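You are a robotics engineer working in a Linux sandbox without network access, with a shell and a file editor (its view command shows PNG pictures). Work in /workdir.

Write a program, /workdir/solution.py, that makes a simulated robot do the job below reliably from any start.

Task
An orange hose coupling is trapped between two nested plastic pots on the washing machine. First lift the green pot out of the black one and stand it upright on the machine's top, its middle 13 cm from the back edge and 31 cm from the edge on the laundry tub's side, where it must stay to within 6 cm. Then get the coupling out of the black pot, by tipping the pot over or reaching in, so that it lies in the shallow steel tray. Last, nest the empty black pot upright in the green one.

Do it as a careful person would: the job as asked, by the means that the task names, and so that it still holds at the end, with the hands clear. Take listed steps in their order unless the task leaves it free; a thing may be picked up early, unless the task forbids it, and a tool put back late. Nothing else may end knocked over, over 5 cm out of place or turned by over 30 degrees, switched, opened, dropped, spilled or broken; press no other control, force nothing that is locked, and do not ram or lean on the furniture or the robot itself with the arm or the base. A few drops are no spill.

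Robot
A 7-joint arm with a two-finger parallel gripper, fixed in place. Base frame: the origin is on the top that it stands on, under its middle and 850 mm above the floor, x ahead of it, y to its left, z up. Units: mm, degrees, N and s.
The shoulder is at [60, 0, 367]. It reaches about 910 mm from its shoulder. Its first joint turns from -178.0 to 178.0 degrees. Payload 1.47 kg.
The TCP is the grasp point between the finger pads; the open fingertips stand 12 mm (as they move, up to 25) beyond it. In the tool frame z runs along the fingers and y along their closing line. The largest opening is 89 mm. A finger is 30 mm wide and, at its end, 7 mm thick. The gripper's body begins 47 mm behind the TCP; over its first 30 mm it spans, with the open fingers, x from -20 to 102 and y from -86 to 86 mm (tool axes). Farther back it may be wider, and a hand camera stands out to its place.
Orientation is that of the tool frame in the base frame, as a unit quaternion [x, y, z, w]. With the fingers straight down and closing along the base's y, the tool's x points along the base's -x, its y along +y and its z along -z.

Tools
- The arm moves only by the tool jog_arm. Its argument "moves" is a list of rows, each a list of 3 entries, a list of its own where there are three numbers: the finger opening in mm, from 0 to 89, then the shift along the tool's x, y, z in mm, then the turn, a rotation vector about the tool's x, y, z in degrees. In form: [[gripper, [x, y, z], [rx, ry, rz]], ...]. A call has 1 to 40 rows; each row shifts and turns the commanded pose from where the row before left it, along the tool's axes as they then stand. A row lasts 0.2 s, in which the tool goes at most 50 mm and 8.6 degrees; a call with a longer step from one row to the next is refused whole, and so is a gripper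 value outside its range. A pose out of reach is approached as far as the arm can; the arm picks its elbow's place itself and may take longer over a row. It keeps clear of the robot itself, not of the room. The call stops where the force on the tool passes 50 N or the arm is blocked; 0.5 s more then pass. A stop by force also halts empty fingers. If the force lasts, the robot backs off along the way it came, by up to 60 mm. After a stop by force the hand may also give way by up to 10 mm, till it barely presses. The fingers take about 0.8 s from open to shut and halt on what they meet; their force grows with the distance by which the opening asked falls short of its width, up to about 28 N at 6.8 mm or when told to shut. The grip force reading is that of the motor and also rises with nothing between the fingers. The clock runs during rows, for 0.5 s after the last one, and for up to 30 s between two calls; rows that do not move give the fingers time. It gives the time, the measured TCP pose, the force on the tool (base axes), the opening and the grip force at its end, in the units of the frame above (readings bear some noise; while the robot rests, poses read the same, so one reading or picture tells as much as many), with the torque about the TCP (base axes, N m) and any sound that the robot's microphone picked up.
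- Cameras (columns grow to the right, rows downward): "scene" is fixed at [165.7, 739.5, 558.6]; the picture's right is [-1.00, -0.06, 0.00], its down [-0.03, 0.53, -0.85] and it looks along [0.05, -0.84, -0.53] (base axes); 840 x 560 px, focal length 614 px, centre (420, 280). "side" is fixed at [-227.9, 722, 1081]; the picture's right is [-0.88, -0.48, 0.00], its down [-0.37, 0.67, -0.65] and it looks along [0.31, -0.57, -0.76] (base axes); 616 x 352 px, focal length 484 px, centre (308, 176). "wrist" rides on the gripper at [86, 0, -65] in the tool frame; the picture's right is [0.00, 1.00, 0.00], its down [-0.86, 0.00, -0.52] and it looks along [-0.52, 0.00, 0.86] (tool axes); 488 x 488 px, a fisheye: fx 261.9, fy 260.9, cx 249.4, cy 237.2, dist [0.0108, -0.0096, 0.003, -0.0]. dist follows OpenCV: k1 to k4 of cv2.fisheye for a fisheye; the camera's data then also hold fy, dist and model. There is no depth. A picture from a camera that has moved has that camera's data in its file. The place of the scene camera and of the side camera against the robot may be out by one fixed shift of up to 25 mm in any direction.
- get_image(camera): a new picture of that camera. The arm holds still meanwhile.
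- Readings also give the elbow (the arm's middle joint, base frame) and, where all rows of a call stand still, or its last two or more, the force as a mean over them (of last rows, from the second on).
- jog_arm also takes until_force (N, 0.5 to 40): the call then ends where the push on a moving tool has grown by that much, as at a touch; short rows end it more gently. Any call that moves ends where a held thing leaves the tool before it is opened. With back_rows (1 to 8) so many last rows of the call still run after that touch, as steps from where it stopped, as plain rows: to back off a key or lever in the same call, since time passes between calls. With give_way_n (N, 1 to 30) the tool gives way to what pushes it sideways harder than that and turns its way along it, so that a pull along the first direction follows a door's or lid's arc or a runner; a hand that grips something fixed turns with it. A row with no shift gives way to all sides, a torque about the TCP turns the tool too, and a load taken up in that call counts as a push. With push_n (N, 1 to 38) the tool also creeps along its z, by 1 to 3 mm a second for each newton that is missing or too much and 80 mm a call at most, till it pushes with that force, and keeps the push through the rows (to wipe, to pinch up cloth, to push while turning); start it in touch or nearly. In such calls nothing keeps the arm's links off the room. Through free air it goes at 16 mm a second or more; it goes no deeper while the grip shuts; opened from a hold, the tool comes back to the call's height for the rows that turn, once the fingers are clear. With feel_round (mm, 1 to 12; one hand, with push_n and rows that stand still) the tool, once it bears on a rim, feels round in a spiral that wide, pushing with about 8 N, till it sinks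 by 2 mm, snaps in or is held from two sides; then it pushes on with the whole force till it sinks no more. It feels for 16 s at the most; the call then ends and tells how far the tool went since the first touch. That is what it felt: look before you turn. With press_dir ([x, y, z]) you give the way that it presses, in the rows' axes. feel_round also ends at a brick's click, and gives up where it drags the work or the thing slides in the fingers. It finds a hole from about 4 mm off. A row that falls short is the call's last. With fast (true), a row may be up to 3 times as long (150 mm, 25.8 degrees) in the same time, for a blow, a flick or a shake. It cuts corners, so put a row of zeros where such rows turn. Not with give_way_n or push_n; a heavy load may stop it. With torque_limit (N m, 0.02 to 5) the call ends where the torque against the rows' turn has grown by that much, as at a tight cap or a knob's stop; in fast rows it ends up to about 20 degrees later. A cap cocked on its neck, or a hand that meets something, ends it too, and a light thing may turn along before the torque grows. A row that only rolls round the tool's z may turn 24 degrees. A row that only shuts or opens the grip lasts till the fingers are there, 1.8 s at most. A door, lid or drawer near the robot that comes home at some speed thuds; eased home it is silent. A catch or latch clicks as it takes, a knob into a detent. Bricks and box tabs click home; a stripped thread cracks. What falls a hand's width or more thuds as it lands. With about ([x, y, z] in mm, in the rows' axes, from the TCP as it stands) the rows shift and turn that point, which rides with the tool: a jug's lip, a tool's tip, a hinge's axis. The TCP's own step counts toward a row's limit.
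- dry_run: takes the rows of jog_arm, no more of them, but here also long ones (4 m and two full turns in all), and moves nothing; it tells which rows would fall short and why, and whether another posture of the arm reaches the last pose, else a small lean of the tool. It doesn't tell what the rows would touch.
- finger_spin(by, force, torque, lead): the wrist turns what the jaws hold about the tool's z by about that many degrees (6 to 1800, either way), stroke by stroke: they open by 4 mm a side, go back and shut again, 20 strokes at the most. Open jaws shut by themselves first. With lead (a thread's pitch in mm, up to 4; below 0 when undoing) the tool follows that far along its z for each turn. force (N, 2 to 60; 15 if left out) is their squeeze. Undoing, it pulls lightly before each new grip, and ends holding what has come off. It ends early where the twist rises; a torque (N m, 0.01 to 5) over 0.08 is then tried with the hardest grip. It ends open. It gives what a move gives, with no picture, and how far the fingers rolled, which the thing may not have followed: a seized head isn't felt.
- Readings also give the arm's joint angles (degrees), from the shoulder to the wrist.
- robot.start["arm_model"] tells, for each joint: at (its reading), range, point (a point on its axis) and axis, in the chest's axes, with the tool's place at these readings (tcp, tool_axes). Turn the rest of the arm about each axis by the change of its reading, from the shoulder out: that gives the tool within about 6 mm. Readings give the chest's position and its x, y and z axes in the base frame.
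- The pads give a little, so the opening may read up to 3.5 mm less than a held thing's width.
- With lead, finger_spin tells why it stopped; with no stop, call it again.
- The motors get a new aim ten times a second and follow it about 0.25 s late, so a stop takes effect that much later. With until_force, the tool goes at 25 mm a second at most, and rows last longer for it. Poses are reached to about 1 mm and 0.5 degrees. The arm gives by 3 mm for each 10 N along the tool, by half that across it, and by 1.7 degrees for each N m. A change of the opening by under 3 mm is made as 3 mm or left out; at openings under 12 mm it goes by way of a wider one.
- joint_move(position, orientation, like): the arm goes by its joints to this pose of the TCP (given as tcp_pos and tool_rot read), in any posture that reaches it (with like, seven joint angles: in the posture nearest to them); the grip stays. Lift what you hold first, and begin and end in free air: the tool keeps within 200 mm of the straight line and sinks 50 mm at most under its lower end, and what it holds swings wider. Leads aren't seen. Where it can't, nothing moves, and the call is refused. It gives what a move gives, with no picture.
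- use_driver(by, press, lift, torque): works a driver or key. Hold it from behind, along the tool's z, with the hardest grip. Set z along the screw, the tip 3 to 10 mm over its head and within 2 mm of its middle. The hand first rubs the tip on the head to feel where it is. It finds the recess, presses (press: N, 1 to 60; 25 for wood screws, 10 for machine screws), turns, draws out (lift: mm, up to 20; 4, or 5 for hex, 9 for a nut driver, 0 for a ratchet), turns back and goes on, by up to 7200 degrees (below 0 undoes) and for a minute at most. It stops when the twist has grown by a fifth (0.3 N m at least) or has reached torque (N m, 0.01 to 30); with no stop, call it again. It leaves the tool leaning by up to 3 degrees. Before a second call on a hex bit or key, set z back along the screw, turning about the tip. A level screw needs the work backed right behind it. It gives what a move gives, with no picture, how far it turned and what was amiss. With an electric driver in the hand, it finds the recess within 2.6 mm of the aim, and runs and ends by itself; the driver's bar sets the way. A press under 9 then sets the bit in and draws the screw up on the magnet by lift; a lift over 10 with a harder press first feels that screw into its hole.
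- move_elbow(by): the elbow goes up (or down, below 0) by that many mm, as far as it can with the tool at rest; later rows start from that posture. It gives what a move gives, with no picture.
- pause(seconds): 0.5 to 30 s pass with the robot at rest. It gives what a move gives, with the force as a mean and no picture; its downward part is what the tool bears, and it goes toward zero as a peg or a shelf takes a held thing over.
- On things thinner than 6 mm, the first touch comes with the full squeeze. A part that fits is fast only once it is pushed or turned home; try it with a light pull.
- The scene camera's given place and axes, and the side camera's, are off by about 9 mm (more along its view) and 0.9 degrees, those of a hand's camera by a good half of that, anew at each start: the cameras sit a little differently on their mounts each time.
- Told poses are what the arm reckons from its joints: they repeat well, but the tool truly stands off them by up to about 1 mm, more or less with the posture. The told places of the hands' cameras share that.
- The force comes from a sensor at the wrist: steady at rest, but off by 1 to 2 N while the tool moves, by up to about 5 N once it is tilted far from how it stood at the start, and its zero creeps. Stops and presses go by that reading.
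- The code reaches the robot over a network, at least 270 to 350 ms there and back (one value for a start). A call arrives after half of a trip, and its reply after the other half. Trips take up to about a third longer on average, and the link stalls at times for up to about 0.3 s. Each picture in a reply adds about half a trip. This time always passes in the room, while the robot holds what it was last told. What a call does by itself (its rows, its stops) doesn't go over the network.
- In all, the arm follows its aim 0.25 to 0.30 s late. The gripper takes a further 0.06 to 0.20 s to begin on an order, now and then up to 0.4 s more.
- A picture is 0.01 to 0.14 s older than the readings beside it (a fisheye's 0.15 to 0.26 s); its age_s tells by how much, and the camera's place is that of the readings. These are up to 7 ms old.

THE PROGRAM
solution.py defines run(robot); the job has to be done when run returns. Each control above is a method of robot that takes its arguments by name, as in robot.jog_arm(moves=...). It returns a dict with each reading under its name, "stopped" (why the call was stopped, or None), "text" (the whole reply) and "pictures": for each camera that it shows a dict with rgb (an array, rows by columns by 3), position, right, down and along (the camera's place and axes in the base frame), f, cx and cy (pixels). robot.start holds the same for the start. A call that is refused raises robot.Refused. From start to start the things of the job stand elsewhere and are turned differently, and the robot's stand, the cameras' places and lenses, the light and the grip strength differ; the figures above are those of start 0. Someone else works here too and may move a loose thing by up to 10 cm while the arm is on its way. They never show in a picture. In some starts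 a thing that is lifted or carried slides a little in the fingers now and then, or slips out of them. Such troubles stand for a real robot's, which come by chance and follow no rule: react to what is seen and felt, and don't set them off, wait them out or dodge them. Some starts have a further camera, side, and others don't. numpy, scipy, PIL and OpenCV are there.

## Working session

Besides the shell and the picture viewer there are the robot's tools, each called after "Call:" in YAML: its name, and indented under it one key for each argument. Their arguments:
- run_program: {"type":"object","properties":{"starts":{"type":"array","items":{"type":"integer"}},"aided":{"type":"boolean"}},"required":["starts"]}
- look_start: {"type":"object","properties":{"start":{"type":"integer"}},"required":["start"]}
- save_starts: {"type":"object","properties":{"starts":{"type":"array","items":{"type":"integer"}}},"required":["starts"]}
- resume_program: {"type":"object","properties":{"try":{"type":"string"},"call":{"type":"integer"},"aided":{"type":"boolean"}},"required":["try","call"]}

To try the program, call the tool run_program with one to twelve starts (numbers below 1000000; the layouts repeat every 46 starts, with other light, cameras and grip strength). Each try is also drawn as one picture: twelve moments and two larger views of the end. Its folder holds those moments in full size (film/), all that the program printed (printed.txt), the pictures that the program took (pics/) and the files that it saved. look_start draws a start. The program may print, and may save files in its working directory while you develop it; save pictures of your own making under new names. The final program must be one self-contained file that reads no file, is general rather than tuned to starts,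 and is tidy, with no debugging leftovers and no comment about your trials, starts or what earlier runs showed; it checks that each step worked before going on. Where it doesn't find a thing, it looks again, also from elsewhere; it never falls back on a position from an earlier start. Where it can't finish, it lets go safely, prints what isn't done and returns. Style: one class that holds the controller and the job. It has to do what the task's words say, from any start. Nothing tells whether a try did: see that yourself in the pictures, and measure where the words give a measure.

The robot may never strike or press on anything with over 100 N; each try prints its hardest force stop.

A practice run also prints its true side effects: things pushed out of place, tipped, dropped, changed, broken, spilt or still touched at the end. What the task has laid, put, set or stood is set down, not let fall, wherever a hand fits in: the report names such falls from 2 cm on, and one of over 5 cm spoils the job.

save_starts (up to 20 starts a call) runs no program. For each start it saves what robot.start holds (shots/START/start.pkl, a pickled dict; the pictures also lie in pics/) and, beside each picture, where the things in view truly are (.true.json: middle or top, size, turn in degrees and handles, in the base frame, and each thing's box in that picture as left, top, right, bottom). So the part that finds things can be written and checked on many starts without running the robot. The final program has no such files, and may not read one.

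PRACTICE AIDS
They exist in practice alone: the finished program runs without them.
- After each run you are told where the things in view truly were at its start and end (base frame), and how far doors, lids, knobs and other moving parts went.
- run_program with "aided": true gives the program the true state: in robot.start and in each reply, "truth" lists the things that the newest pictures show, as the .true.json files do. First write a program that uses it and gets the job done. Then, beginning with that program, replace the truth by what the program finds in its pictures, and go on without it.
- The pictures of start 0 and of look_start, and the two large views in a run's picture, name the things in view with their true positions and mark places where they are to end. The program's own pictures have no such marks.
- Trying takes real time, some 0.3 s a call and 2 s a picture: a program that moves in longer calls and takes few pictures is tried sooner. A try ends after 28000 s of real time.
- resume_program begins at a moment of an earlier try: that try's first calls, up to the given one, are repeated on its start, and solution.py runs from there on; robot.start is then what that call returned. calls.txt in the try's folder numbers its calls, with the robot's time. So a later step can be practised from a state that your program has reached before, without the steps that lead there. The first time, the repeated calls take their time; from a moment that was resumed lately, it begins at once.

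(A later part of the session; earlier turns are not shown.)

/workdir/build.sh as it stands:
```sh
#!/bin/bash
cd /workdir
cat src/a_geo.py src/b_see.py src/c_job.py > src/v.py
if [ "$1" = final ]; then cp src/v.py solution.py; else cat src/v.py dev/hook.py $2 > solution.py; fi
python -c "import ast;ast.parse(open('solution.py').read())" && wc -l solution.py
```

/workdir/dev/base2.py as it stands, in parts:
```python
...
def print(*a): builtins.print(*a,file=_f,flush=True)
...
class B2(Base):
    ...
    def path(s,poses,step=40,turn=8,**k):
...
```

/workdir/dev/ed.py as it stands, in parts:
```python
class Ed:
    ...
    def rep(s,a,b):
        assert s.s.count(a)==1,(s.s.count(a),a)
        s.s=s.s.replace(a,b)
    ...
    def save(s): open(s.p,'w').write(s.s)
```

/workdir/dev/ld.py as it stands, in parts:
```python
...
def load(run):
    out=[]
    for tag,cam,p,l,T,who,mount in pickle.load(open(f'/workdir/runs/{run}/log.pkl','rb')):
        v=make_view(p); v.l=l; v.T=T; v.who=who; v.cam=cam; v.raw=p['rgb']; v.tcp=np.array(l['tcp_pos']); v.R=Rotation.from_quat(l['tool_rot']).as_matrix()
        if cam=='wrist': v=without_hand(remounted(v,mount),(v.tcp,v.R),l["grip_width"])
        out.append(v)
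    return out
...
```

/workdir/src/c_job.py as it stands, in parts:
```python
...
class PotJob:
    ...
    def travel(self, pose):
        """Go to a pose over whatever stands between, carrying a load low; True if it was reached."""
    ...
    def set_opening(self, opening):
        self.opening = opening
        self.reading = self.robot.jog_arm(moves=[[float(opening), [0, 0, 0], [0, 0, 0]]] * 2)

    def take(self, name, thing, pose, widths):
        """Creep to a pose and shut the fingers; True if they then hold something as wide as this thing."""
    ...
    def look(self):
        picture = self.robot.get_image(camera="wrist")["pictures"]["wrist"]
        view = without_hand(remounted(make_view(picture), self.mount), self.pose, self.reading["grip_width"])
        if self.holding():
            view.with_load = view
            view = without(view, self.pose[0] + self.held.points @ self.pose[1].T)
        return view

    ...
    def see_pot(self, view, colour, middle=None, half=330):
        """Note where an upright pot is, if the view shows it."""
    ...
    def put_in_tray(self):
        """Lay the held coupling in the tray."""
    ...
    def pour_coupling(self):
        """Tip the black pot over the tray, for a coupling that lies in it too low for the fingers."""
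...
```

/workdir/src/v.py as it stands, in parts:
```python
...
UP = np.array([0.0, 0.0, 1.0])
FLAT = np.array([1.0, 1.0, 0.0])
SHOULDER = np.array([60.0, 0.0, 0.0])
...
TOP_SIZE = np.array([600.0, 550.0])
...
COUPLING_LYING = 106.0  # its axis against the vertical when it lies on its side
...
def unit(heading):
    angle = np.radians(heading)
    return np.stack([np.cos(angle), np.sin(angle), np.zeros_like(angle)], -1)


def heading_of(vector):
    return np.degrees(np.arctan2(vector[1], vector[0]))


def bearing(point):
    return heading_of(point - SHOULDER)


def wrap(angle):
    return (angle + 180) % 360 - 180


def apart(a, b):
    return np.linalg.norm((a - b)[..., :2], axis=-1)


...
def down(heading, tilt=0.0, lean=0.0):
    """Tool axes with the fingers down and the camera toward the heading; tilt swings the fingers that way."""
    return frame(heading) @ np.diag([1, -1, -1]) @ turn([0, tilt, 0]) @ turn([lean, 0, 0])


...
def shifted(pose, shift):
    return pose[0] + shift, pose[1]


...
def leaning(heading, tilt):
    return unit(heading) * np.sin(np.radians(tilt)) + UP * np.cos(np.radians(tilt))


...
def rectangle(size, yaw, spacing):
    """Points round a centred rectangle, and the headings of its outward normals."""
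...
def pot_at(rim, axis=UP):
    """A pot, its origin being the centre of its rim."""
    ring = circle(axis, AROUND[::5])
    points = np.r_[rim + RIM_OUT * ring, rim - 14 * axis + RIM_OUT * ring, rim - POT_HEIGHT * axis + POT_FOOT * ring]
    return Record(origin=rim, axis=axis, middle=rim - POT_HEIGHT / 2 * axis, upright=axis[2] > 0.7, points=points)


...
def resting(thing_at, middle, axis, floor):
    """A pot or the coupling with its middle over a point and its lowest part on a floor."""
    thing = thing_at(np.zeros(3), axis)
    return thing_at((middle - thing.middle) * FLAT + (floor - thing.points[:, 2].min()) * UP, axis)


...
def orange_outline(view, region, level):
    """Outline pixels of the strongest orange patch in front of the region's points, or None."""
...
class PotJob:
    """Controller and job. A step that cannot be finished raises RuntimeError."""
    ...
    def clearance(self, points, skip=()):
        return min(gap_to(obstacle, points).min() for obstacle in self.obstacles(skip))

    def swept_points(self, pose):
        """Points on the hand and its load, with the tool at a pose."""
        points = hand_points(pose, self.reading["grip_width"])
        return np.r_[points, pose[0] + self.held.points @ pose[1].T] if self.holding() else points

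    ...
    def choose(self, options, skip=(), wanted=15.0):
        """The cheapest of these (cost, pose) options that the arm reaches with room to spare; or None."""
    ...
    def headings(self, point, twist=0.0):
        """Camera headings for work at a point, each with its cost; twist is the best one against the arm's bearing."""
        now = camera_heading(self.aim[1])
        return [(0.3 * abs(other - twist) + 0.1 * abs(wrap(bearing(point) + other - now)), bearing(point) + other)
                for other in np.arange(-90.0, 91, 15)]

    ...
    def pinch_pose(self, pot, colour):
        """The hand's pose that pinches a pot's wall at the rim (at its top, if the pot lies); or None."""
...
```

```bash
cd /workdir && sed -n 341,670p src/c_job.py; cat dev/hook.py; cat dev/x_coupling.py
```

```text
        way = bearing(rim if score > 0.4 else self.aim[0])
        if self.aim[0][2] < 300:
            outward = max(0, 220 - apart(self.aim[0], SHOULDER)) * unit(bearing(self.aim[0]))
            self.follow([at_height(shifted(self.aim, outward), 310)])
        for radius in (250, 400):
            pose = SHOULDER + radius * unit(way) + 410 * UP, down(way)
            self.glide(arc(self.aim, pose, twist=-self.reading["joint angles"][6])[1:])
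            if self.swing_to(pose):
                break
        self.set_opening(89)
        return way

    def calibrate(self, rim):
        """Find how the hand camera really sits, from several views of the green pot's rim."""
        for _ in range(3):
            views, centres = [], []
            for outward, z, twist, tilt in ((0, 330, -65, 0), (0, 215, -65, 0), (40, 225, 0, -25), (0, 215, 65, 0)):
                self.note_pot("green", np.r_[rim[:2], STACKED_RIM])
                way, radius = bearing(rim), max(apart(rim, SHOULDER) + outward, 240)
                self.travel((SHOULDER + radius * unit(way) + z * UP, down(way + twist, tilt)))
                view = self.look()
                found = find_rim(view, "green", self.top.middle, 330, [STACKED_RIM])
                if found:
                    rim = found.centre
                    views.append(view)
                    centres.append(rim)
            if len(views) >= 3:
                mount, centre, share = fit_mount(views, centres)
                if share > 0.55:
                    self.mount = mount
                    self.note_pot("green", centre)
                    return
        raise RuntimeError("the views of the green pot do not agree")

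    # ------------------------------------------------------------ the pots

    @property
    def goal(self):
        offset = [GOAL_FROM_TUB_SIDE - TOP_SIZE[0] / 2, TOP_SIZE[1] / 2 - GOAL_FROM_BACK, 0]
        return self.top.middle + self.top.axes @ offset

    def at_goal(self, pot, height):
        return pot.upright and apart(pot.origin, self.goal) < 40 and -8 < pot.origin[2] - height < 13

    def stand_green_pot(self):
        for _ in range(8):
            set_down = self.pick_pot("green") and self.stand_pot(self.goal, 30)
            if self.at_goal(self.seek_pot("green"), POT_HEIGHT) and set_down:
                return
        raise RuntimeError("the green pot would not stay in the fingers or at its place")

    def nest_black_pot(self):
        source = self.seek_pot("black").middle
        for _ in range(8):
            set_down = self.pick_pot("black") and self.put_in_green_pot()
            if self.holding():
                self.stand_pot(source, 300)
                if not self.at_goal(self.seek_pot("green"), POT_HEIGHT):
                    self.stand_green_pot()
            if self.at_goal(self.seek_pot("black"), NESTED_RIM) and set_down:
                return
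        raise RuntimeError("the black pot would not go into the green one")

    def put_in_green_pot(self):
        """Lower the held black pot into the green one, provided that this stands at its place; True if it went in."""
        for _ in range(3):
            green = self.seek_pot("green")
            if not self.holding() or not self.at_goal(green, POT_HEIGHT):
                break
            if self.set_pot_down(np.r_[green.origin[:2], NESTED_RIM], 82, ["green"]):
                return True
            if not self.holding():
                break
        return False

    def pinch_pose(self, pot, colour):
        """The hand's pose that pinches a pot's wall at the rim (at its top, if the pot lies); or None."""
        if pot.upright:
            frames = [(cost, 1, down(heading)) for cost, heading in self.headings(pot.origin)]
        else:
            frames = [(abs(wrap(heading_of(pot.axis) + 90 * side - bearing(pot.origin))), side,
                       down(heading_of(pot.axis) + 90 * side, 0, side * tilt_of(pot.axis))) for side in (1, -1)]
        options = []
        for cost, side, square in frames:
            axes = square @ turn([-side * POT_TAPER, 0, 0])
            wall = pot.origin - side * PINCH_RADIUS * square[:, 1]
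            options.append((cost, (wall + (PINCH_DEPTH[colour] - finger_reach(0)) * axes[:, 2], axes)))
        return self.choose(options, [colour] + [name for name, other in self.pots.items() if apart(other.middle, pot.middle) < 25])

    def pick_pot(self, colour):
        """Pinch a pot's wall and lift it a little; True if it is then held."""
        self.set_opening(36)
        for _ in range(4):
            pot = self.pots[colour]
            pose = self.pinch_pose(pot, colour)
            if pose is None and not pot.upright:
                self.turn_fallen_pot(colour)
            if pose is None or not self.travel(shifted(pose, -55 * pose[1][:, 2])):
                return False
            if pot.upright and not self.see_pot(self.look(), colour, pot.origin, 130):
                return False
            if np.linalg.norm(self.pots[colour].origin - pot.origin) < 3:
                return self.take(colour, pot, pose, (2.5, 16))
        return False

    def turn_fallen_pot(self, colour):
        """Straddle a fallen pot without squeezing it, and turn it on the spot till its rim can be pinched."""
        pot = self.pots[colour]
        place, way = pot.middle * FLAT + 47 * UP, heading_of(pot.axis)
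        self.set_opening(89)
        for swing in sorted(range(-180, 180, 15), key=abs):
            turned = [resting(pot_at, place, leaning(way + swing + slack, POT_LYING), 0.0) for slack in (-10, 10)]
            if all(self.pinch_pose(each, colour) for each in turned):
                break
        else:
            raise RuntimeError(f"the {colour} pot has fallen where the hand has no room")
        pose = self.choose([(abs(wrap(heading + swing / 2 - bearing(place))), (place, down(heading)))
                            for heading in (way, way + 180)], [colour])
        if pose is not None and self.travel(shifted(pose, 75 * UP)) and self.touch(pose, 4, 4) < 7:
            self.set_opening(78)
            path = [(place, frame(part) @ pose[1]) for part in np.linspace(0, swing, 25)[1:]]
            self.follow(list(takewhile(lambda each: self.choose([(0, each)], [colour]), path)), until_force=6)
            self.set_opening(89)
        self.rise_to(130)

    def see_held_pot(self):
        """Look how the pot sits in the fingers; returns the view."""
        view = self.look()
        rim = fit_held_pot(view.with_load, *self.pose, *self.held_pose())
        if rim.share > 0.4:
            self.note_hold(self.held.name, pot_at(rim.centre, rim.axis))
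        return view

    def pot_pose(self, rim, headings, skip):
        """The hand's pose that has the held pot upright with its rim at a place, or None."""
        options = []
        for cost, heading in headings:
            axes = down(heading, 0, -POT_TAPER)
            axes = righting(axes @ self.held.axis) @ axes
            options.append((cost, (rim - axes @ self.held.origin, axes)))
        return self.choose(options, skip, wanted=25)

    def set_pot_down(self, rim, above, skip=()):
        """Carry the held pot over a place and lower it there; True if it then stands with its rim at that place."""
        pose = self.pot_pose(rim, self.headings(rim), skip)
        if pose is None or not self.travel(shifted(pose, above * UP)) or not self.holding():
            return False
        self.see_tray(self.see_held_pot())
        pose = self.pot_pose(rim, [(0, camera_heading(pose[1]))], skip)
        if pose is None or not self.follow([shifted(pose, above * UP)], 10):
            return False
        lowest = shifted(pose, -14 * UP)
        short = self.touch(lowest, 3)
        if short > 27 and self.holding():
            short = self.touch(lowest, 4)
        if not self.holding():
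            return False
        if not 2 < short < 36:
            self.follow([shifted(pose, above * UP)], 10)
            return False
        self.pots[self.held.name] = pot_at(rim)
        self.release(30, -60 * self.aim[1][:, 2])
        return True

    def stand_pot(self, near, within):
        """Stand the held pot on the top, near a point; False if it left the fingers before."""
        for attempt in range(5):
            places = self.places_near(near, within, RIM_OUT + 12)[5 * (attempt // 2):]
            if len(places) == 0:
                raise RuntimeError(f"there is no room to stand the {self.held.name} pot")
            set_down = self.set_pot_down(places[0] + POT_HEIGHT * UP, 32)
            if not self.holding():
                return set_down
        raise RuntimeError(f"the {self.held.name} pot meets something before it stands")

    # ------------------------------------------------------------ the coupling

    def see_coupling(self, view):
        """Note the coupling's pose and what it rests on, if the view shows it."""
        region = self.top.middle + rectangle(TOP_SIZE + 20, self.top.yaw, 50)[0]
        fits = []
        for level in (0.28, 0.45):
            outline = orange_outline(view, region, level)
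            if outline is None:
                break
            rough = onto_plane(view, outline.mean(0), 20)
            floor, place = 0.0, "top"
            if apart(rough, self.pots["black"].middle) < 30:
                floor, place = POT_FLOOR, "pot"
            elif self.tray and within_tray(self.tray, rough) > 0:
                floor, place = TRAY_FLOOR, "tray"
            fits.append(fit_outline(view, outline, coupling_at, COUPLING_LYING, floor))
            fits[-1].place = place
            if fits[-1].misfit < 1.0:
                break
        if not fits:
            return None
        self.coupling = min(fits, key=lambda fit: fit.misfit)
        return self.coupling

    def seek_coupling(self):
        def find(view):
            self.see_pot(view, "black")
            self.see_tray(view)
            return self.see_coupling(view)

        coupling = self.search(find, (self.coupling or self.pots["black"]).middle, 150)
        if coupling is None:
            raise RuntimeError("the coupling is nowhere to be seen")
        return coupling

    def lay_coupling(self):
        for _ in range(10):
            coupling = self.seek_coupling()
            if coupling.place == "tray" and not coupling.upright:
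                return
            if coupling.place == "pot" and not coupling.upright:
                self.pour_coupling()
            elif self.pick_coupling(coupling):
                self.put_in_tray()
        raise RuntimeError("the coupling would not stay in the fingers or in the tray")

    def pick_coupling(self, coupling):
        """Take the coupling from above, by its neck if it stands and by its base if it lies; True if it is then held."""
        in_pot, pot = coupling.place == "pot", self.pots["black"]
        if coupling.upright:
            place, widths = coupling.origin + 55 * UP, (13, 31)
            if in_pot:
                offset = (place - pot.origin) * FLAT
                place = place - offset * max(0.5, 1 - 3 / max(np.linalg.norm(offset), 3))
            options = [(cost, (place, down(heading))) for cost, heading in self.headings(place)]
        else:
            place, widths = coupling.origin + 11 * coupling.axis + 14 * UP, (24, 38)
            options = [(abs(wrap(heading - bearing(place))), (place, down(heading)))
                       for heading in heading_of(coupling.axis) + np.array([0, 180])]
        self.set_opening(34 if coupling.upright else 46)
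        pose = self.choose(options, ["tray"] + ["black"] * in_pot)
        if pose is None:
            raise RuntimeError("the coupling is where the hand has no room")
        if not self.travel(shifted(pose, 80 * UP)):
            return False
        view = self.look()
        if in_pot:
            seen = self.see_pot(view, "black", pot.origin, 130)
            still_there = seen and apart(seen.middle, pot.middle) < 4
        else:
            seen = self.see_coupling(view)
            still_there = seen and apart(seen.middle, coupling.middle) < 7
        across = pose[1][:, 1]  # shutting fingers bring the coupling to their middle
        centred = coupling_at(coupling.origin + across * (across @ (pose[0] - coupling.middle)), coupling.axis)
        return bool(still_there) and self.take("coupling", centred, pose, widths)

    def tray_pose(self):
        """The hand's pose that has the held coupling on the freest part of the tray's floor, tilted past its balance."""
        tray, held, options = self.tray, self.held, []
        by_neck = held.axis[2] < -0.7
        if by_neck:  # the neck tapers, so a narrower grip tells how far the coupling has slid
            foot, axis = self.held_pose()
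            self.note_hold("coupling", coupling_at(foot - axis * (held.width - self.reading["grip_width"]) / NECK_TAPER, axis))
            held = self.held
        spots = tray.middle + np.array(list(product(range(-54, 55, 2), range(-38, 39, 2), [0]))) @ frame(tray.yaw).T
        fingers = np.concatenate([finger_points(held.width + 8, side) for side in (-1, 1)])
        for side, skew in product((0, 90, 180, 270), (-12, -6, 0, 6, 12)):
            axes = down(tray.yaw + side + skew, 53 * by_neck) @ frame(-45 * by_neck)
            points, way = held.points @ axes.T, unit(heading_of(axes @ held.axis))
            under = UP - (axes @ held.axis) * (axes @ held.axis)[2]
            edge = axes @ held.origin - COUPLING[0, 0] * under / np.linalg.norm(under)
            offset = -edge * FLAT + (TRAY_FLOOR - points[:, 2].min()) * UP
            low = [point for point in offset + np.r_[points, fingers @ axes.T] if point[2] < TRAY_HEIGHT + 8]
            room = np.minimum(7.0, within_tray(tray, spots[:, None] + low).min(1))
            for along, radius in ((4, 16), (17, 16), (30, 9), (42, 7)):
                room = np.min([room, within_tray(tray, spots + along * way) - radius]
                              + [apart(spots + along * way, nut) - radius - NUT_RADIUS for nut in tray.nuts], 0)
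            best = np.argmax(room - 0.001 * apart(spots, tray.middle))
            options.append((0.1 * abs(skew) + 8 * by_neck * (side % 180 > 0) - room[best], (spots[best] + offset, axes)))
        return self.choose(options, ["tray"], wanted=8)

    def put_in_tray(self):
        """Lay the held coupling in the tray."""
        for _ in range(4):
            tray = self.search(self.see_tray, (self.tray or self.top).middle, 115, twist=-75)
            pose = self.tray_pose() if tray and self.holding() else None
            if pose is not None and self.travel(shifted(pose, 42 * UP)) and shows_tray(self.look(), tray) and self.holding():
                pose = self.tray_pose() or pose
                if self.follow([shifted(pose, 42 * UP), shifted(pose, 28 * UP)], 15):
                    self.touch(shifted(pose, -10 * UP), 2.5)
                self.say("down", (self.pose[0] - pose[0]).round(1), ((pose[0] - tray.middle) @ frame(tray.yaw)).round())
                if self.holding() and self.pose[0][2] - pose[0][2] < 14:
                    self.coupling = coupling_at(*self.held_pose())
                    self.release(self.reading["grip_width"] + 8, 30 * (UP - self.aim[1][:, 2]))
            if not self.holding():
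                return
        raise RuntimeError("the coupling could not be set down in the tray")

    def pour_coupling(self):
        """Tip the black pot over the tray, for a coupling that lies in it too low for the fingers."""
        source = self.pots["black"].middle
        if not self.pick_pot("black"):
            return
        tray = self.search(self.see_tray, (self.tray or self.top).middle, 140, twist=75)
        if tray and self.holding():
            lip = self.held.origin + RIM_OUT * np.cross(self.held.axis, [1, 0, 0])

            def tipped(heading, lean):
                axes = down(heading, 0, lean)
                pose = (tray.middle + 25 * unit(heading + 90) - axes @ lip) * FLAT, axes
                return at_height(pose, TRAY_HEIGHT + 5 - self.swept_points(pose)[:, 2].min())

            last = self.choose([(abs(skew), tipped(tray.yaw + side + skew, 100))
                                for side, skew in product((90, 270), (-30, -15, 0, 15, 30))], ["tray"])
            if last is None:
                raise RuntimeError("there is no room to tip the black pot over the tray")
            path = [tipped(heading_of(last[1][:, 0]), lean) for lean in np.linspace(-POT_TAPER, 100, 28)]
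            if self.travel(path[0]) and self.follow(path):
                self.reading = self.robot.pause(seconds=1.5)
                self.follow([shifted(each, 40 * UP) for each in path[::-2]])
                self.coupling = coupling_at(tray.middle)
        if self.holding():
            self.stand_pot(source, 300)


def run(robot):
    PotJob(robot).run()


# ---- dev hook
import pickle as _pk, time as _tm, traceback as _tb, sys as _sys
_run=run
def run(robot):
    log=[]; f=open('out.txt','w'); t0=_tm.process_time()
    def who():
        return '<'.join([x.name for x in _tb.extract_stack()[::-1] if x.filename==_run.__code__.co_filename and x.name not in('who','call','run','find','follow','<lambda>','look')][:4])
    class Spy:
        Refused=robot.Refused; start=robot.start; last=robot.start
        def __getattr__(s,name):
            def call(**k):
                try: r=getattr(robot,name)(**k)
                except robot.Refused as e: print('REFUSED',name,who(),e,file=f,flush=True); raise
                if name=='get_image':
                    log.append((f'{len(log)}',k['camera'],r['pictures'][k['camera']],{a:b for a,b in s.last.items() if a!='pictures'},r.get('truth'),who(),job.mount.copy()))
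                    T=[(t['name'][:4],[int(x) for x in t['centre']],t.get('tilt')) for t in r.get('truth') or [] if t['name'] in('plastic pot','hose coupling','parts tray')]
                    print(f'PIC{len(log)-1}',who(),str(T).replace(' ','').replace("'",''),file=f,flush=True)
                else:
                    Spy.last=r; I=lambda a:str([int(round(x)) for x in a]).replace(' ','')
                    print(f"{r['time']:.0f} {name[:3]}",who(),I(r['tcp_pos']),'F'+I(r['ft_force']),f"w{r['grip_width']}",I(r['joint angles']),(r['stopped'] or '')[:60],file=f,flush=True)
                return r
            return call
    job=PotJob(Spy()); job.say=lambda *a:print('  #',*a,file=f,flush=True)
    def wrapm(n,fmt):
        m=getattr(job,n)
        def w(*a,**k):
            r=m(*a,**k)
            if r is not None: job.say(n,fmt(r,*a))
            else: job.say(n,None)
            return r
        setattr(job,n,w)
    R=lambda a:str(np.round(a,1).tolist()).replace(' ','')
    wrapm('see_pot',lambda r,*a:f'{a[1]} {R(r.origin)}')
    wrapm('see_fallen_pot',lambda r,*a:f'{a[1]} {R(r.middle)} {heading_of(r.axis):.0f}')
    wrapm('see_coupling',lambda r,*a:f'{r.place} {R(r.origin+23*r.axis)} up={r.upright} {r.misfit:.1f}')
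    try:
        (DEV if 'DEV' in globals() else PotJob.run)(job)
    finally:
        job.say('mount',R(job.mount),'top',job.top and (R(job.top.middle),float(job.top.yaw)),'cpu',round(_tm.process_time()-t0))
        _pk.dump(log,open('log.pkl','wb'))


def DEV(job):
    k = int(abs(job.robot.start["tcp_pos"][0] * 10))
    job.survey()
    job.stand_green_pot()
    c = job.seek_coupling()
    assert job.pick_coupling(c)
    pot = job.pots["black"]
    mode = k % 2
    job.say("mode", mode)
    if mode == 0:   # drop it tilted in the pot
        axes = down(bearing(pot.middle) + [70, -70][k // 2 % 2], 0, 0) @ turn([0, -25, 0])
        axes = turn(unit(bearing(pot.middle) + 90) * 40) @ down(bearing(pot.middle) + [70, -70][k // 2 % 2])
        pose = (pot.middle * FLAT + 112 * UP - (axes @ (job.held.origin + 20 * job.held.axis)) * FLAT, axes)
        job.follow([at_height(job.aim, 140), shifted(pose, 20 * UP), pose], 15)
    else:           # drop it tilted on the top
        place = job.places_near(SHOULDER + 260 * unit(bearing(pot.middle) - 35), 200, 45)[0]
        axes = turn(unit(bearing(place) + 90 + (k % 5 - 2) * 30) * 42) @ down(bearing(place) + (k % 3 - 1) * 60)
        job.travel((place + 75 * UP, axes))
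    job.release(50, -50 * job.aim[1][:, 2])
    try:
        job.lay_coupling()
    except RuntimeError as e:
        print(e); job.let_go()
```

```bash
cd /workdir && cat dev/t_arm.py | head -30; cat dev/ld.py; ls; ls shots | head -50; ls tries 2>/dev/null | tail
```

```text
import sys,glob,re,pickle; sys.path.insert(0,'dev')
from ld import *
st=pickle.load(open('shots/0/start.pkl','rb')); M=st['arm_model']; C=np.array([0,0,367.])
if len(sys.argv)<2: print(np.round(arm_pose(M,[0,0,0,90,0,90,0])[2]+C),np.round(arm_pose(M,[0,0,0,90,0,90,0])[0]+C))
for f in sorted(glob.glob('runs/01[2-9]_*/out.txt')):
    t=open(f).read(); m=re.search(r"top \('\[([-\d.]+),([-\d.]+),0.0\]', ([-\d.]+)",t)
    mid=np.array([float(m[1]),float(m[2]),0]); yaw=float(m[3]); A=frame(yaw); back=mid+275*A[:,1]
    obs=[block(back+100*A[:,1],(0,2000),(3000,200),yaw),block(back+130*A[:,0],(325,590),(360,140),yaw)]
    ok=[];bl=[]
    for l in t.splitlines():
        m=re.search(r'w[\d.]+ \[([-\d,]+)\]',l)
        if m:
            J=[int(x) for x in m.group(1).split(',')]
            tcp,ax,P,D=arm_pose(M,J); P=P+C
            pts=np.linspace(P[3],P[5],8)
            g=round(min(gap_to(o,pts).min() for o in obs))
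            (bl if 'blocked' in l else ok).append(g)
    print(f.split('/')[-2],sorted(ok)[:3],'blocked',sorted(set(bl)))
import sys,pickle,glob,json
sys.path.insert(0,'/workdir/src')
from v import *
def load(run):
    out=[]
    for tag,cam,p,l,T,who,mount in pickle.load(open(f'/workdir/runs/{run}/log.pkl','rb')):
        v=make_view(p); v.l=l; v.T=T; v.who=who; v.cam=cam; v.raw=p['rgb']; v.tcp=np.array(l['tcp_pos']); v.R=Rotation.from_quat(l['tool_rot']).as_matrix()
        if cam=='wrist': v=without_hand(remounted(v,mount),(v.tcp,v.R),l["grip_width"])
        out.append(v)
    return out
def truth(v,name): return [t for t in v.T or [] if t['name']==name]
def u8(rgb): return np.clip(rgb*200,0,255).astype(np.uint8)
def save(ims,cols,path='/tmp/a.png'):
    h,w=ims[0].shape[:2]
    ims=list(ims)+[np.zeros_like(ims[0])]*(-len(ims)%cols)
    M=np.vstack([np.hstack(ims[i:i+cols]) for i in range(0,len(ims),cols)])
    cv2.imwrite(path,M[...,::-1] if M.ndim==3 else M)
build.sh
dev
pics
runs
shots
solution.py
src
src_008
src_011
src_013
start0
tool_list.py
0
1
10
11
12
13
14
15
16
17
18
19
2
20
21
22
23
24
25
26
27
28
29
3
4
5
6
7
8
9
```

```bash
cd /workdir && cat > dev/t_near.py <<'EOF'
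import sys,pickle; sys.path.insert(0,'dev')
from ld import *
st=pickle.load(open('shots/0/start.pkl','rb'))
job=PotJob(Record(start=st)); job.reading=dict(st); job.reading['grip_width']=46
for P in [(221,-57),(190,64),(175,0),(160,150),(100,-170),(240,0),(200,-120)]:
    out=[]
    for h in range(0,180,30):
        c=resting(coupling_at,np.array([*P,0.]),leaning(h,COUPLING_LYING),0.)
        place=c.origin+11*c.axis+14*UP
        r=[]
        for tilts in ([0],[0,-20,20],[0,-20,20,-35,35]):
            opts=[(abs(t),(place,down(hh,t))) for hh in heading_of(c.axis)+np.array([0,180]) for t in tilts]
            r.append(job.choose(opts) is not None)
        opts=[(abs(t),(place+5*UP,down(hh,t,l))) for hh in heading_of(c.axis)+np.array([0,180]) for t in (0,-20,20) for l in (-15,15)]
        r.append(job.choose(opts) is not None)
        room=max(job.clearance(job.swept_points((place,down(hh)))) for hh in heading_of(c.axis)+np.array([0,180]))
        out.append(''.join('01'[int(x)] for x in r)+f'({room:.0f})')
    print(P,out)
EOF
python dev/t_near.py
```

```text
(221, -57) ['0111(32)', '0111(30)', '0111(15)', '0111(18)', '0111(24)', '0111(45)']
(190, 64) ['0111(12)', '0111(0)', '0011(0)', '0001(0)', '0111(0)', '0111(14)']
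(175, 0) ['0011(-19)', '0000(-17)', '0000(-22)', '0000(-20)', '0001(-8)', '0111(-2)']
(160, 150) ['0000(0)', '0000(0)', '0000(0)', '0000(0)', '0000(0)', '0000(0)']
(100, -170) ['0001(0)', '0001(0)', '0111(2)', '0111(19)', '0111(11)', '0111(0)']
(240, 0) ['0111(46)', '0111(48)', '0111(34)', '0111(37)', '0111(43)', '0111(63)']
(200, -120) ['0111(21)', '0111(9)', '0011(0)', '0111(0)', '0111(17)', '0111(29)']
```

```bash
cd /workdir && cat > dev/t_near2.py <<'EOF'
import sys,pickle; sys.path.insert(0,'dev')
from ld import *
st=pickle.load(open('shots/0/start.pkl','rb'))
print(st['arm_model']['range'])
rs=[];ts=[]
for s in range(30):
    T={}
    for f in glob.glob(f'shots/{s}/pics/*.true.json'):
        d=json.load(open(f)); d=d if isinstance(d,list) else d.get('things',d)
        for t in d: T.setdefault(t['name'],t)
    p=T.get('plastic pot'); q=T.get('parts tray')
    if p: rs.append((int(apart(np.array(p['centre']),SHOULDER)),s))
    if q: ts.append((int(apart(np.array(q['centre']),SHOULDER)),s))
print(sorted(rs)); print(sorted(ts))
job=PotJob(Record(start=st)); job.reading=dict(st); job.reading['grip_width']=34
for r in range(170,260,10):
    P=SHOULDER+r*unit(-40.)
    job.pots={'black':pot_at(P+81.5*UP)}
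    a=job.choose([(0,(P+61*UP,down(h))) for c,h in job.headings(P)],['black']) is not None
    b=job.pinch_pose(job.pots['black'],'black') is not None
    print(r,a,b)
EOF
python dev/t_near2.py
```

```text
[[-175.0, 175.0], [-116.0, 118.0], [-175.0, 175.0], [-3.0, 181.0], [-175.0, 175.0], [-95.0, 178.0], [-175.0, 175.0]]
[(226, 15), (243, 29), (254, 26), (260, 1), (262, 9), (265, 24), (267, 28), (273, 6), (275, 22), (276, 0), (278, 23), (279, 3), (281, 10), (287, 19), (294, 17), (304, 7), (307, 21), (308, 4), (308, 11), (315, 14), (322, 8), (324, 20), (327, 5), (327, 13), (327, 27), (358, 18), (362, 25), (374, 2), (400, 12), (401, 16)]
[(264, 0), (267, 1), (267, 15), (273, 28), (281, 22), (285, 3), (286, 29), (293, 19), (295, 26), (299, 17), (301, 9), (304, 24), (307, 5), (307, 13), (307, 27), (309, 20), (310, 8), (311, 6), (316, 23), (318, 10), (339, 7), (347, 14), (356, 2), (358, 21), (364, 4), (364, 25), (368, 11), (402, 16), (406, 18), (424, 12)]
170 False True
180 False True
190 False True
200 False True
210 False True
220 False True
230 True True
240 True True
250 True True
```

```bash
cd /workdir && cp -r src src_017 && cat dev/ed.py && python - <<'EOF'
import sys; sys.path.insert(0,'dev')
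from ed import Ed
e=Ed('c_job.py')
e.rep('''            if coupling.place == "pot" and not coupling.upright:
                self.pour_coupling()
            elif self.pick_coupling(coupling):
                self.put_in_tray()
''','''            self.set_opening(34 if coupling.upright else 46)
            pose = self.grasp_pose(coupling)
            if pose is None and coupling.place == "pot":
                self.pour_coupling()
            elif pose is None:
                raise RuntimeError("the coupling is where the hand has no room")
            elif self.pick_coupling(coupling, pose):
                self.put_in_tray()
''')
s=open('src/c_job.py').read()
a=s.index('    def pick_coupling(self, coupling):'); b=s.index('        if not self.travel(shifted(pose, 80 * UP)):')
e.rep(s[a:b],'''    def grasp_pose(self, coupling):
        """The hand's pose that takes the coupling from above, by its neck if it stands, else by its base; or None."""
        in_pot = coupling.place == "pot"
        if coupling.upright:
            grip, tilts = coupling.origin + 41 * UP, (0, -8, 8)
            headings = self.headings(grip)
            if in_pot:  # keep the fingers off the pot's wall
                offset = (grip - self.pots["black"].origin) * FLAT
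                grip = grip - offset * max(0.5, 1 - 3 / max(np.linalg.norm(offset), 3))
        elif in_pot:
            return None
        else:
            grip, tilts = coupling.origin + 11 * coupling.axis, (0, -20, 20, -35, 35)
            headings = [(abs(wrap(heading - bearing(grip))), heading)
                        for heading in heading_of(coupling.axis) + np.array([0, 180])]
        options = []
        for (cost, heading), tilt in product(headings, tilts):
            axes = down(heading, tilt)
            options.append((cost + 20 * abs(tilt), (grip - (14 + abs(tilt) / 8) * axes[:, 2], axes)))
        return self.choose(options, ["tray"] + ["black"] * in_pot)

    def pick_coupling(self, coupling, pose):
        """Take the coupling with the hand at a pose, if a last look shows it unmoved; True if it is then held."""
''')
e.rep('''        view = self.look()
        if in_pot:
            seen = self.see_pot(view, "black", pot.origin, 130)''','''        view, pot = self.look(), self.pots["black"]
        if coupling.place == "pot":
            seen = self.see_pot(view, "black", pot.origin, 130)''')
e.rep('''        return bool(still_there) and self.take("coupling", centred, pose, widths)''','''        return bool(still_there) and self.take("coupling", centred, pose, (13, 31) if coupling.upright else (24, 38))''')
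e.rep('''        region = self.top.middle + rectangle(TOP_SIZE + 20, self.top.yaw, 50)[0]
        fits = []
        for level in (0.28, 0.45):
            outline = orange_outline(view, region, level)''','''        region, fits = self.top.middle + rectangle(TOP_SIZE + 20, self.top.yaw, 50)[0], []
        for level in (0.28, 0.45):
            outline = orange_outline(view, region, level)''')
e.save()
EOF
sed -i 's/assert job.pick_coupling(c)/job.set_opening(34); assert job.pick_coupling(c, job.grasp_pose(c))/' dev/x_coupling.py
./build.sh dev dev/x_coupling.py
```

```text
class Ed:
    def __init__(s,p): s.p='/workdir/src/'+p; s.s=open(s.p).read()
    def rep(s,a,b):
        assert s.s.count(a)==1,(s.s.count(a),a)
        s.s=s.s.replace(a,b)
    def cut(s,start,end,new=''):
        i=s.s.index(start); j=len(s.s) if end is None else s.s.index(end,i)
        s.s=s.s[:i]+new+s.s[j:]
    def save(s): open(s.p,'w').write(s.s)
1310 solution.py
```

Call:
run_program:
  starts: [14,22]
  aided: true

```text
start 14: the program ran to its end; ended at 198 s after 80 calls; force stops 0; side effects: none; picture: runs/018_start14/film.png
truly, at the start (base frame, mm): plastic pot middle [267.0, 238.0, 93.0], turned -135.0 degrees; washing machine top top [251.0, 4.0, 0.0], turned -135.0 degrees; parts tray middle [394.0, 97.0, 11.0], turned -135.0 degrees; plastic pot middle [267.0, 238.0, 41.0], turned -135.0 degrees; hand towel middle [280.0, -271.0, 447.0], its own corners [[359.0, -188.0, 332.0], [195.0, -338.0, 339.0], [210.0, -353.0, 332.0], [367.0, -198.0, 339.0]], 6% lying open; hex nut middle [363.0, 81.0, 8.0], turned -95.0 degrees; sponge middle [507.0, -16.0, 16.0]; hex nut middle [398.0, 94.0, 8.0], turned -115.0 degrees
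truly, at the end (base frame, mm): plastic pot middle [339.0, -107.0, 41.0], turned 157.0 degrees; washing machine top top [251.0, 4.0, 0.0], turned -135.0 degrees; hose coupling middle [428.0, 106.0, 17.0], turned 125.0 degrees; parts tray middle [396.0, 96.0, 11.0], turned -136.0 degrees; plastic pot middle [266.0, 239.0, 41.0], turned -135.0 degrees; hex nut middle [365.0, 80.0, 8.0], turned -96.0 degrees; hex nut middle [395.0, 90.0, 8.0], turned -118.0 degrees; hex nut middle [413.0, 128.0, 8.0], turned -136.0 degrees; sponge middle [507.0, -16.0, 16.0]; washing machine soap drawer middle [242.0, 275.0, -80.0], slid to 0.0 (shut 0.0, open 200.0); washing machine program dial middle [50.0, 212.0, -73.0], turned to 0.0 degrees (shut 0.0, open 315.0)
truly, parts that move: washing machine soap drawer slides from 0 (shut) to 200 (open) mm: 0 at the start, 0 to 0 on the way, 0 at the end; washing machine program dial turns from 0 (shut) to 315 (open) degrees: 0 at the start, 0 to 0 on the way, 0 at the end; cold tap turns from 0 (shut) to 85 (open) degrees: 0 at the start, 0 to 0 on the way, 0 at the end

start 22: the program ran to its end; ended at 185 s after 74 calls; force stops 0; side effects: none; picture: runs/018_start22/film.png
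truly, at the start (base frame, mm): plastic pot middle [197.0, 239.0, 93.0], turned -135.0 degrees; washing machine top top [180.0, 4.0, 0.0], turned -135.0 degrees; parts tray middle [324.0, 98.0, 11.0], turned -135.0 degrees; plastic pot middle [197.0, 239.0, 41.0], turned -135.0 degrees
truly, at the end (base frame, mm): plastic pot middle [271.0, -108.0, 41.0], turned 149.0 degrees; washing machine top top [180.0, 4.0, 0.0], turned -135.0 degrees; hose coupling middle [329.0, 68.0, 19.0], turned 138.0 degrees; parts tray middle [324.0, 97.0, 11.0], turned -135.0 degrees; plastic pot middle [205.0, 235.0, 41.0], turned -134.0 degrees; hex nut middle [293.0, 81.0, 8.0], turned -95.0 degrees; hex nut middle [328.0, 95.0, 8.0], turned -114.0 degrees; hex nut middle [341.0, 129.0, 8.0], turned -135.0 degrees; sponge middle [437.0, -15.0, 16.0]; washing machine soap drawer middle [172.0, 275.0, -80.0], slid to 0.0 (shut 0.0, open 200.0); washing machine program dial middle [-21.0, 212.0, -73.0], turned to 0.0 degrees (shut 0.0, open 315.0)
truly, parts that move: washing machine soap drawer slides from 0 (shut) to 200 (open) mm: 0 at the start, 0 to 0 on the way, 0 at the end; washing machine program dial turns from 0 (shut) to 315 (open) degrees: 0 at the start, 0 to 0 on the way, 0 at the end
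```

```bash
cd /workdir && cat dev/f.sh && for s in 14 22; do echo == $s; grep -E "mode|see_coupling|down|take|REFUSED" runs/018_start$s/out.txt | cut -c1-150; cat runs/018_start$s/printed.txt; done
```

```text
#!/bin/bash
# f.sh run pattern nlines
awk -v p="$2" '$0~p{f=1} f' runs/$1/out.txt | grep -v 'see_pot None\| travel<look_down\|glide<travel<look_down\|set_opening<pick' | sed 's/<stand_green_pot//; s/<lay_coupling//; s/<DEV//; s/mind_elbow<<genexpr><//; s/<genexpr><glide<//; s/stopped in row/STOP/; s/the force on the tool changed.*/touch/; s/<search<seek_coupling//' | cut -c1-${4:-150} | head -${3:-30}
== 14
76 jog touch<take<pick_pot<stand_green_pot [234,265,132] F[0,0,0] w35.6 [24,-2,37,158,-20,28,29] 
78 jog set_opening<take<pick_pot<stand_green_pot [234,265,132] F[0,0,0] w6.5 [24,-3,37,158,-20,28,29] 
79 jog take<pick_pot<stand_green_pot<DEV [234,265,147] F[0,0,0] w6.5 [26,-7,37,158,-13,31,24] 
80 jog rise_to<travel<set_pot_down<stand_pot [233,265,184] F[0,0,0] w6.5 [30,-15,34,157,-4,38,16] 
85 jog <genexpr><glide<travel<set_pot_down [354,89,124] F[0,0,0] w6.5 [2,-2,18,160,-24,26,33] 
88 jog <genexpr><glide<travel<set_pot_down [353,-68,112] F[0,0,0] w5.0 [-13,0,3,160,-27,24,36] 
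PIC7 see_held_pot<set_pot_down<stand_pot<stand_green_pot [(plas,[339,-106,72],0),(part,[394,97,11],0),(plas,[267,238,41],0)]
94 jog set_pot_down<stand_pot<stand_green_pot<DEV [354,-67,110] F[0,0,0] w5.0 [-13,1,3,160,-29,25,38] 
97 jog touch<set_pot_down<stand_pot<stand_green_pot [353,-68,80] F[0,0,1] w5.0 [-12,9,0,158,-38,19,46] stopped in row 15: the force on the tool change
99 jog set_opening<release<set_pot_down<stand_pot [353,-68,80] F[0,0,0] w29.9 [-12,9,0,158,-38,19,46] 
101 jog release<set_pot_down<stand_pot<stand_green_pot [359,-56,139] F[0,0,0] w29.9 [-11,-5,5,159,-22,31,34] 
104 jog <genexpr><glide<travel<look_down_on [260,-118,152] F[0,0,0] w29.9 [-15,-28,-22,175,-19,33,-28] 
PIC8 look_down_on<search<seek_pot<stand_green_pot [(plas,[339,-107,41],0),(part,[394,97,11],0),(plas,[267,238,41],0)]
107 jog <genexpr><glide<travel<look_down_on [287,58,151] F[0,0,0] w29.9 [17,-26,-4,176,-4,31,-15] 
110 jog <genexpr><glide<travel<look_down_on [213,177,151] F[0,0,0] w29.9 [42,-26,10,176,8,31,-5] 
PIC9 look_down_on<search<seek_coupling<DEV [(plas,[339,-107,41],0),(hose,[267,238,29],0),(part,[394,97,11],0),(plas,[267,238,41],0)]
  # see_coupling pot [264.6,238.4,28.5] up=True 0.5
125 jog touch<take<pick_coupling<DEV [266,238,61] F[0,0,0] w33.8 [41,14,5,159,-11,7,8] 
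127 jog set_opening<take<pick_coupling<DEV [266,238,61] F[0,0,0] w24.8 [41,14,6,159,-11,7,8] 
128 jog take<pick_coupling<DEV [266,238,76] F[0,0,0] w24.8 [39,10,8,160,-9,10,6] 
  # mode 1
138 jog rise_to<travel<look_down_on<search [296,80,135] F[0,0,0] w50.0 [24,10,13,145,-27,64,46] 
141 jog <genexpr><glide<travel<look_down_on [212,177,150] F[0,0,0] w50.0 [45,-26,6,176,6,31,-4] 
PIC11 look_down_on<search<seek_coupling<lay_coupling [(plas,[339,-107,41],0),(hose,[241,-24,14],106),(part,[394,97,11],0),(plas,[266,239,41],0)]
  # see_coupling top [236.2,-27.8,13.6] up=False 0.9
PIC12 look_down_on<search<seek_coupling<lay_coupling [(plas,[339,-107,41],0),(hose,[241,-24,14],106),(part,[394,97,11],0),(plas,[266,239,41],0)]
  # see_coupling top [236.3,-28.0,13.6] up=False 0.8
  # see_coupling top [236.6,-25.2,13.6] up=False 0.3
164 jog touch<take<pick_coupling<lay_coupling [252,-20,32] F[0,0,0] w46.1 [11,16,-12,165,-23,17,-7] 
165 jog set_opening<take<pick_coupling<lay_coupling [251,-20,32] F[0,0,0] w32.0 [11,16,-12,166,-23,17,-7] 
167 jog take<pick_coupling<lay_coupling<DEV [252,-20,47] F[0,0,0] w32.0 [10,12,-11,167,-22,21,-8] 
168 jog rise_to<travel<look_down_on<search [251,-20,54] F[0,0,0] w32.0 [10,9,-10,167,-22,23,-9] 
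171 jog <genexpr><glide<travel<look_down_on [324,65,82] F[0,0,0] w32.0 [12,5,1,162,14,21,19] 
174 jog <genexpr><glide<travel<look_down_on [352,163,114] F[0,0,0] w32.0 [37,3,-8,157,2,20,86] 
PIC14 look_down_on<search<put_in_tray<lay_coupling [(plas,[339,-107,41],0),(hose,[350,168,94],126),(part,[394,97,11],0),(plas,[266,239,41],0)]
  # down [ 0.5  0.2 -2.2] [ 31. -16.  46.]
195 jog rise_to<travel<look_down_on<search [427,108,136] F[0,0,0] w39.6 [4,6,12,147,-3,27,-38] 
197 jog <genexpr><glide<travel<look_down_on [345,79,151] F[0,0,0] w39.6 [5,-12,12,164,5,28,-4] 
PIC16 look_down_on<search<seek_coupling<lay_coupling [(plas,[339,-107,41],0),(hose,[428,106,17],106),(part,[396,96,11],0),(plas,[266,239,41],0)]
  # see_coupling tray [425.5,105.8,16.6] up=False 0.5
== 22
65 jog touch<take<pick_pot<stand_green_pot [161,258,132] F[0,0,0] w35.6 [39,-11,37,166,-9,26,23] 
66 jog set_opening<take<pick_pot<stand_green_pot [161,258,133] F[0,0,0] w9.2 [39,-11,37,166,-9,26,23] 
68 jog take<pick_pot<stand_green_pot<DEV [162,258,148] F[0,0,0] w9.2 [43,-16,34,166,-4,30,19] 
69 jog rise_to<travel<set_pot_down<stand_pot [162,257,184] F[0,0,0] w9.2 [47,-24,30,164,2,39,13] 
72 jog <genexpr><glide<travel<set_pot_down [299,91,123] F[0,0,0] w8.9 [9,-11,18,170,-17,24,30] 
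75 jog <genexpr><glide<travel<set_pot_down [288,-70,112] F[0,0,0] w8.9 [-17,-10,3,172,-26,23,38] 
PIC7 see_held_pot<set_pot_down<stand_pot<stand_green_pot [(plas,[270,-106,72],1),(part,[324,98,11],0),(plas,[197,239,41],0)]
81 jog set_pot_down<stand_pot<stand_green_pot<DEV [290,-70,109] F[0,0,0] w8.9 [-18,-9,4,172,-29,23,41] 
84 jog touch<set_pot_down<stand_pot<stand_green_pot [290,-70,85] F[0,0,0] w6.3 [-22,0,5,170,-43,17,51] stopped in row 12: the force on the tool change
86 jog set_opening<release<set_pot_down<stand_pot [290,-70,85] F[0,0,0] w30.0 [-22,0,5,169,-43,17,51] 
88 jog release<set_pot_down<stand_pot<stand_green_pot [294,-59,144] F[0,0,0] w30.0 [-12,-19,4,171,-18,33,35] 
90 jog <genexpr><glide<travel<look_down_on [302,-45,149] F[0,0,0] w30.0 [-14,-19,6,170,0,34,69] 
92 jog <genexpr><glide<travel<look_down_on [307,-34,151] F[0,0,0] w30.0 [-17,-23,13,173,10,30,102] 
PIC8 look_down_on<search<seek_pot<stand_green_pot [(plas,[271,-108,41],0),(part,[324,98,11],0),(plas,[197,239,41],0)]
97 jog <genexpr><glide<travel<look_down_on [256,149,150] F[0,0,0] w30.0 [20,-24,24,173,18,30,80] 
99 jog <genexpr><glide<travel<look_down_on [116,238,149] F[0,0,0] w30.0 [52,-25,32,173,25,32,60] 
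PIC9 look_down_on<search<seek_coupling<DEV [(plas,[271,-108,41],0),(hose,[197,239,29],0),(part,[324,98,11],0),(plas,[197,239,41],0)]
  # see_coupling pot [197.5,237.0,28.5] up=True 0.9
118 jog touch<take<pick_coupling<DEV [198,238,59] F[0,0,0] w34.0 [51,11,4,166,-17,3,13] 
120 jog set_opening<take<pick_coupling<DEV [198,238,59] F[0,0,0] w27.1 [52,11,4,166,-17,3,13] 
121 jog take<pick_coupling<DEV [197,238,74] F[0,0,0] w27.1 [46,6,11,167,-12,7,8] 
  # mode 1
129 jog <genexpr><glide<travel<look_down_on [151,241,176] F[0,0,0] w50.5 [47,-29,28,170,21,39,27] 
131 jog <genexpr><glide<travel<look_down_on [116,237,150] F[0,0,0] w50.5 [48,-27,38,172,31,34,56] 
PIC11 look_down_on<search<seek_coupling<lay_coupling [(plas,[271,-108,41],0),(hose,[211,231,29],0),(part,[324,98,11],0),(plas,[205,235,41],0)]
  # see_coupling pot [212.5,229.5,28.5] up=True 0.8
150 jog touch<take<pick_coupling<lay_coupling [208,232,60] F[0,0,0] w34.3 [44,11,7,166,-22,4,17] 
151 jog set_opening<take<pick_coupling<lay_coupling [208,232,60] F[0,0,0] w25.1 [44,11,7,166,-22,4,17] 
153 jog take<pick_coupling<lay_coupling<DEV [208,232,75] F[0,0,0] w25.1 [37,6,16,167,-14,7,11] 
155 jog rise_to<travel<look_down_on<search [207,233,158] F[0,0,0] w24.8 [38,-19,23,167,14,31,-9] 
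158 jog <genexpr><glide<travel<look_down_on [249,197,158] F[0,0,0] w23.1 [22,-20,28,168,18,32,37] 
162 jog <genexpr><glide<travel<look_down_on [277,162,114] F[0,0,0] w23.1 [4,-8,38,169,16,18,81] 
PIC13 look_down_on<search<put_in_tray<lay_coupling [(plas,[271,-108,41],0),(hose,[277,161,80],0),(part,[324,98,11],0),(plas,[205,235,41],0)]
  # down [ 0.2  0.9 -1.2] [ -0. -26.  52.]
180 jog rise_to<travel<look_down_on<search [360,98,136] F[0,0,0] w29.7 [-1,37,32,114,-27,91,138] 
184 jog <genexpr><glide<travel<look_down_on [266,115,150] F[0,0,0] w29.7 [13,-27,23,175,20,32,63] 
PIC15 look_down_on<search<seek_coupling<lay_coupling [(plas,[271,-108,41],0),(hose,[329,68,19],91),(part,[324,97,11],0),(plas,[205,235,41],0)]
  # see_coupling tray [329.6,68.3,16.6] up=False 0.5
```

```bash
cd /workdir && ./build.sh
```

```text
1285 solution.py
```

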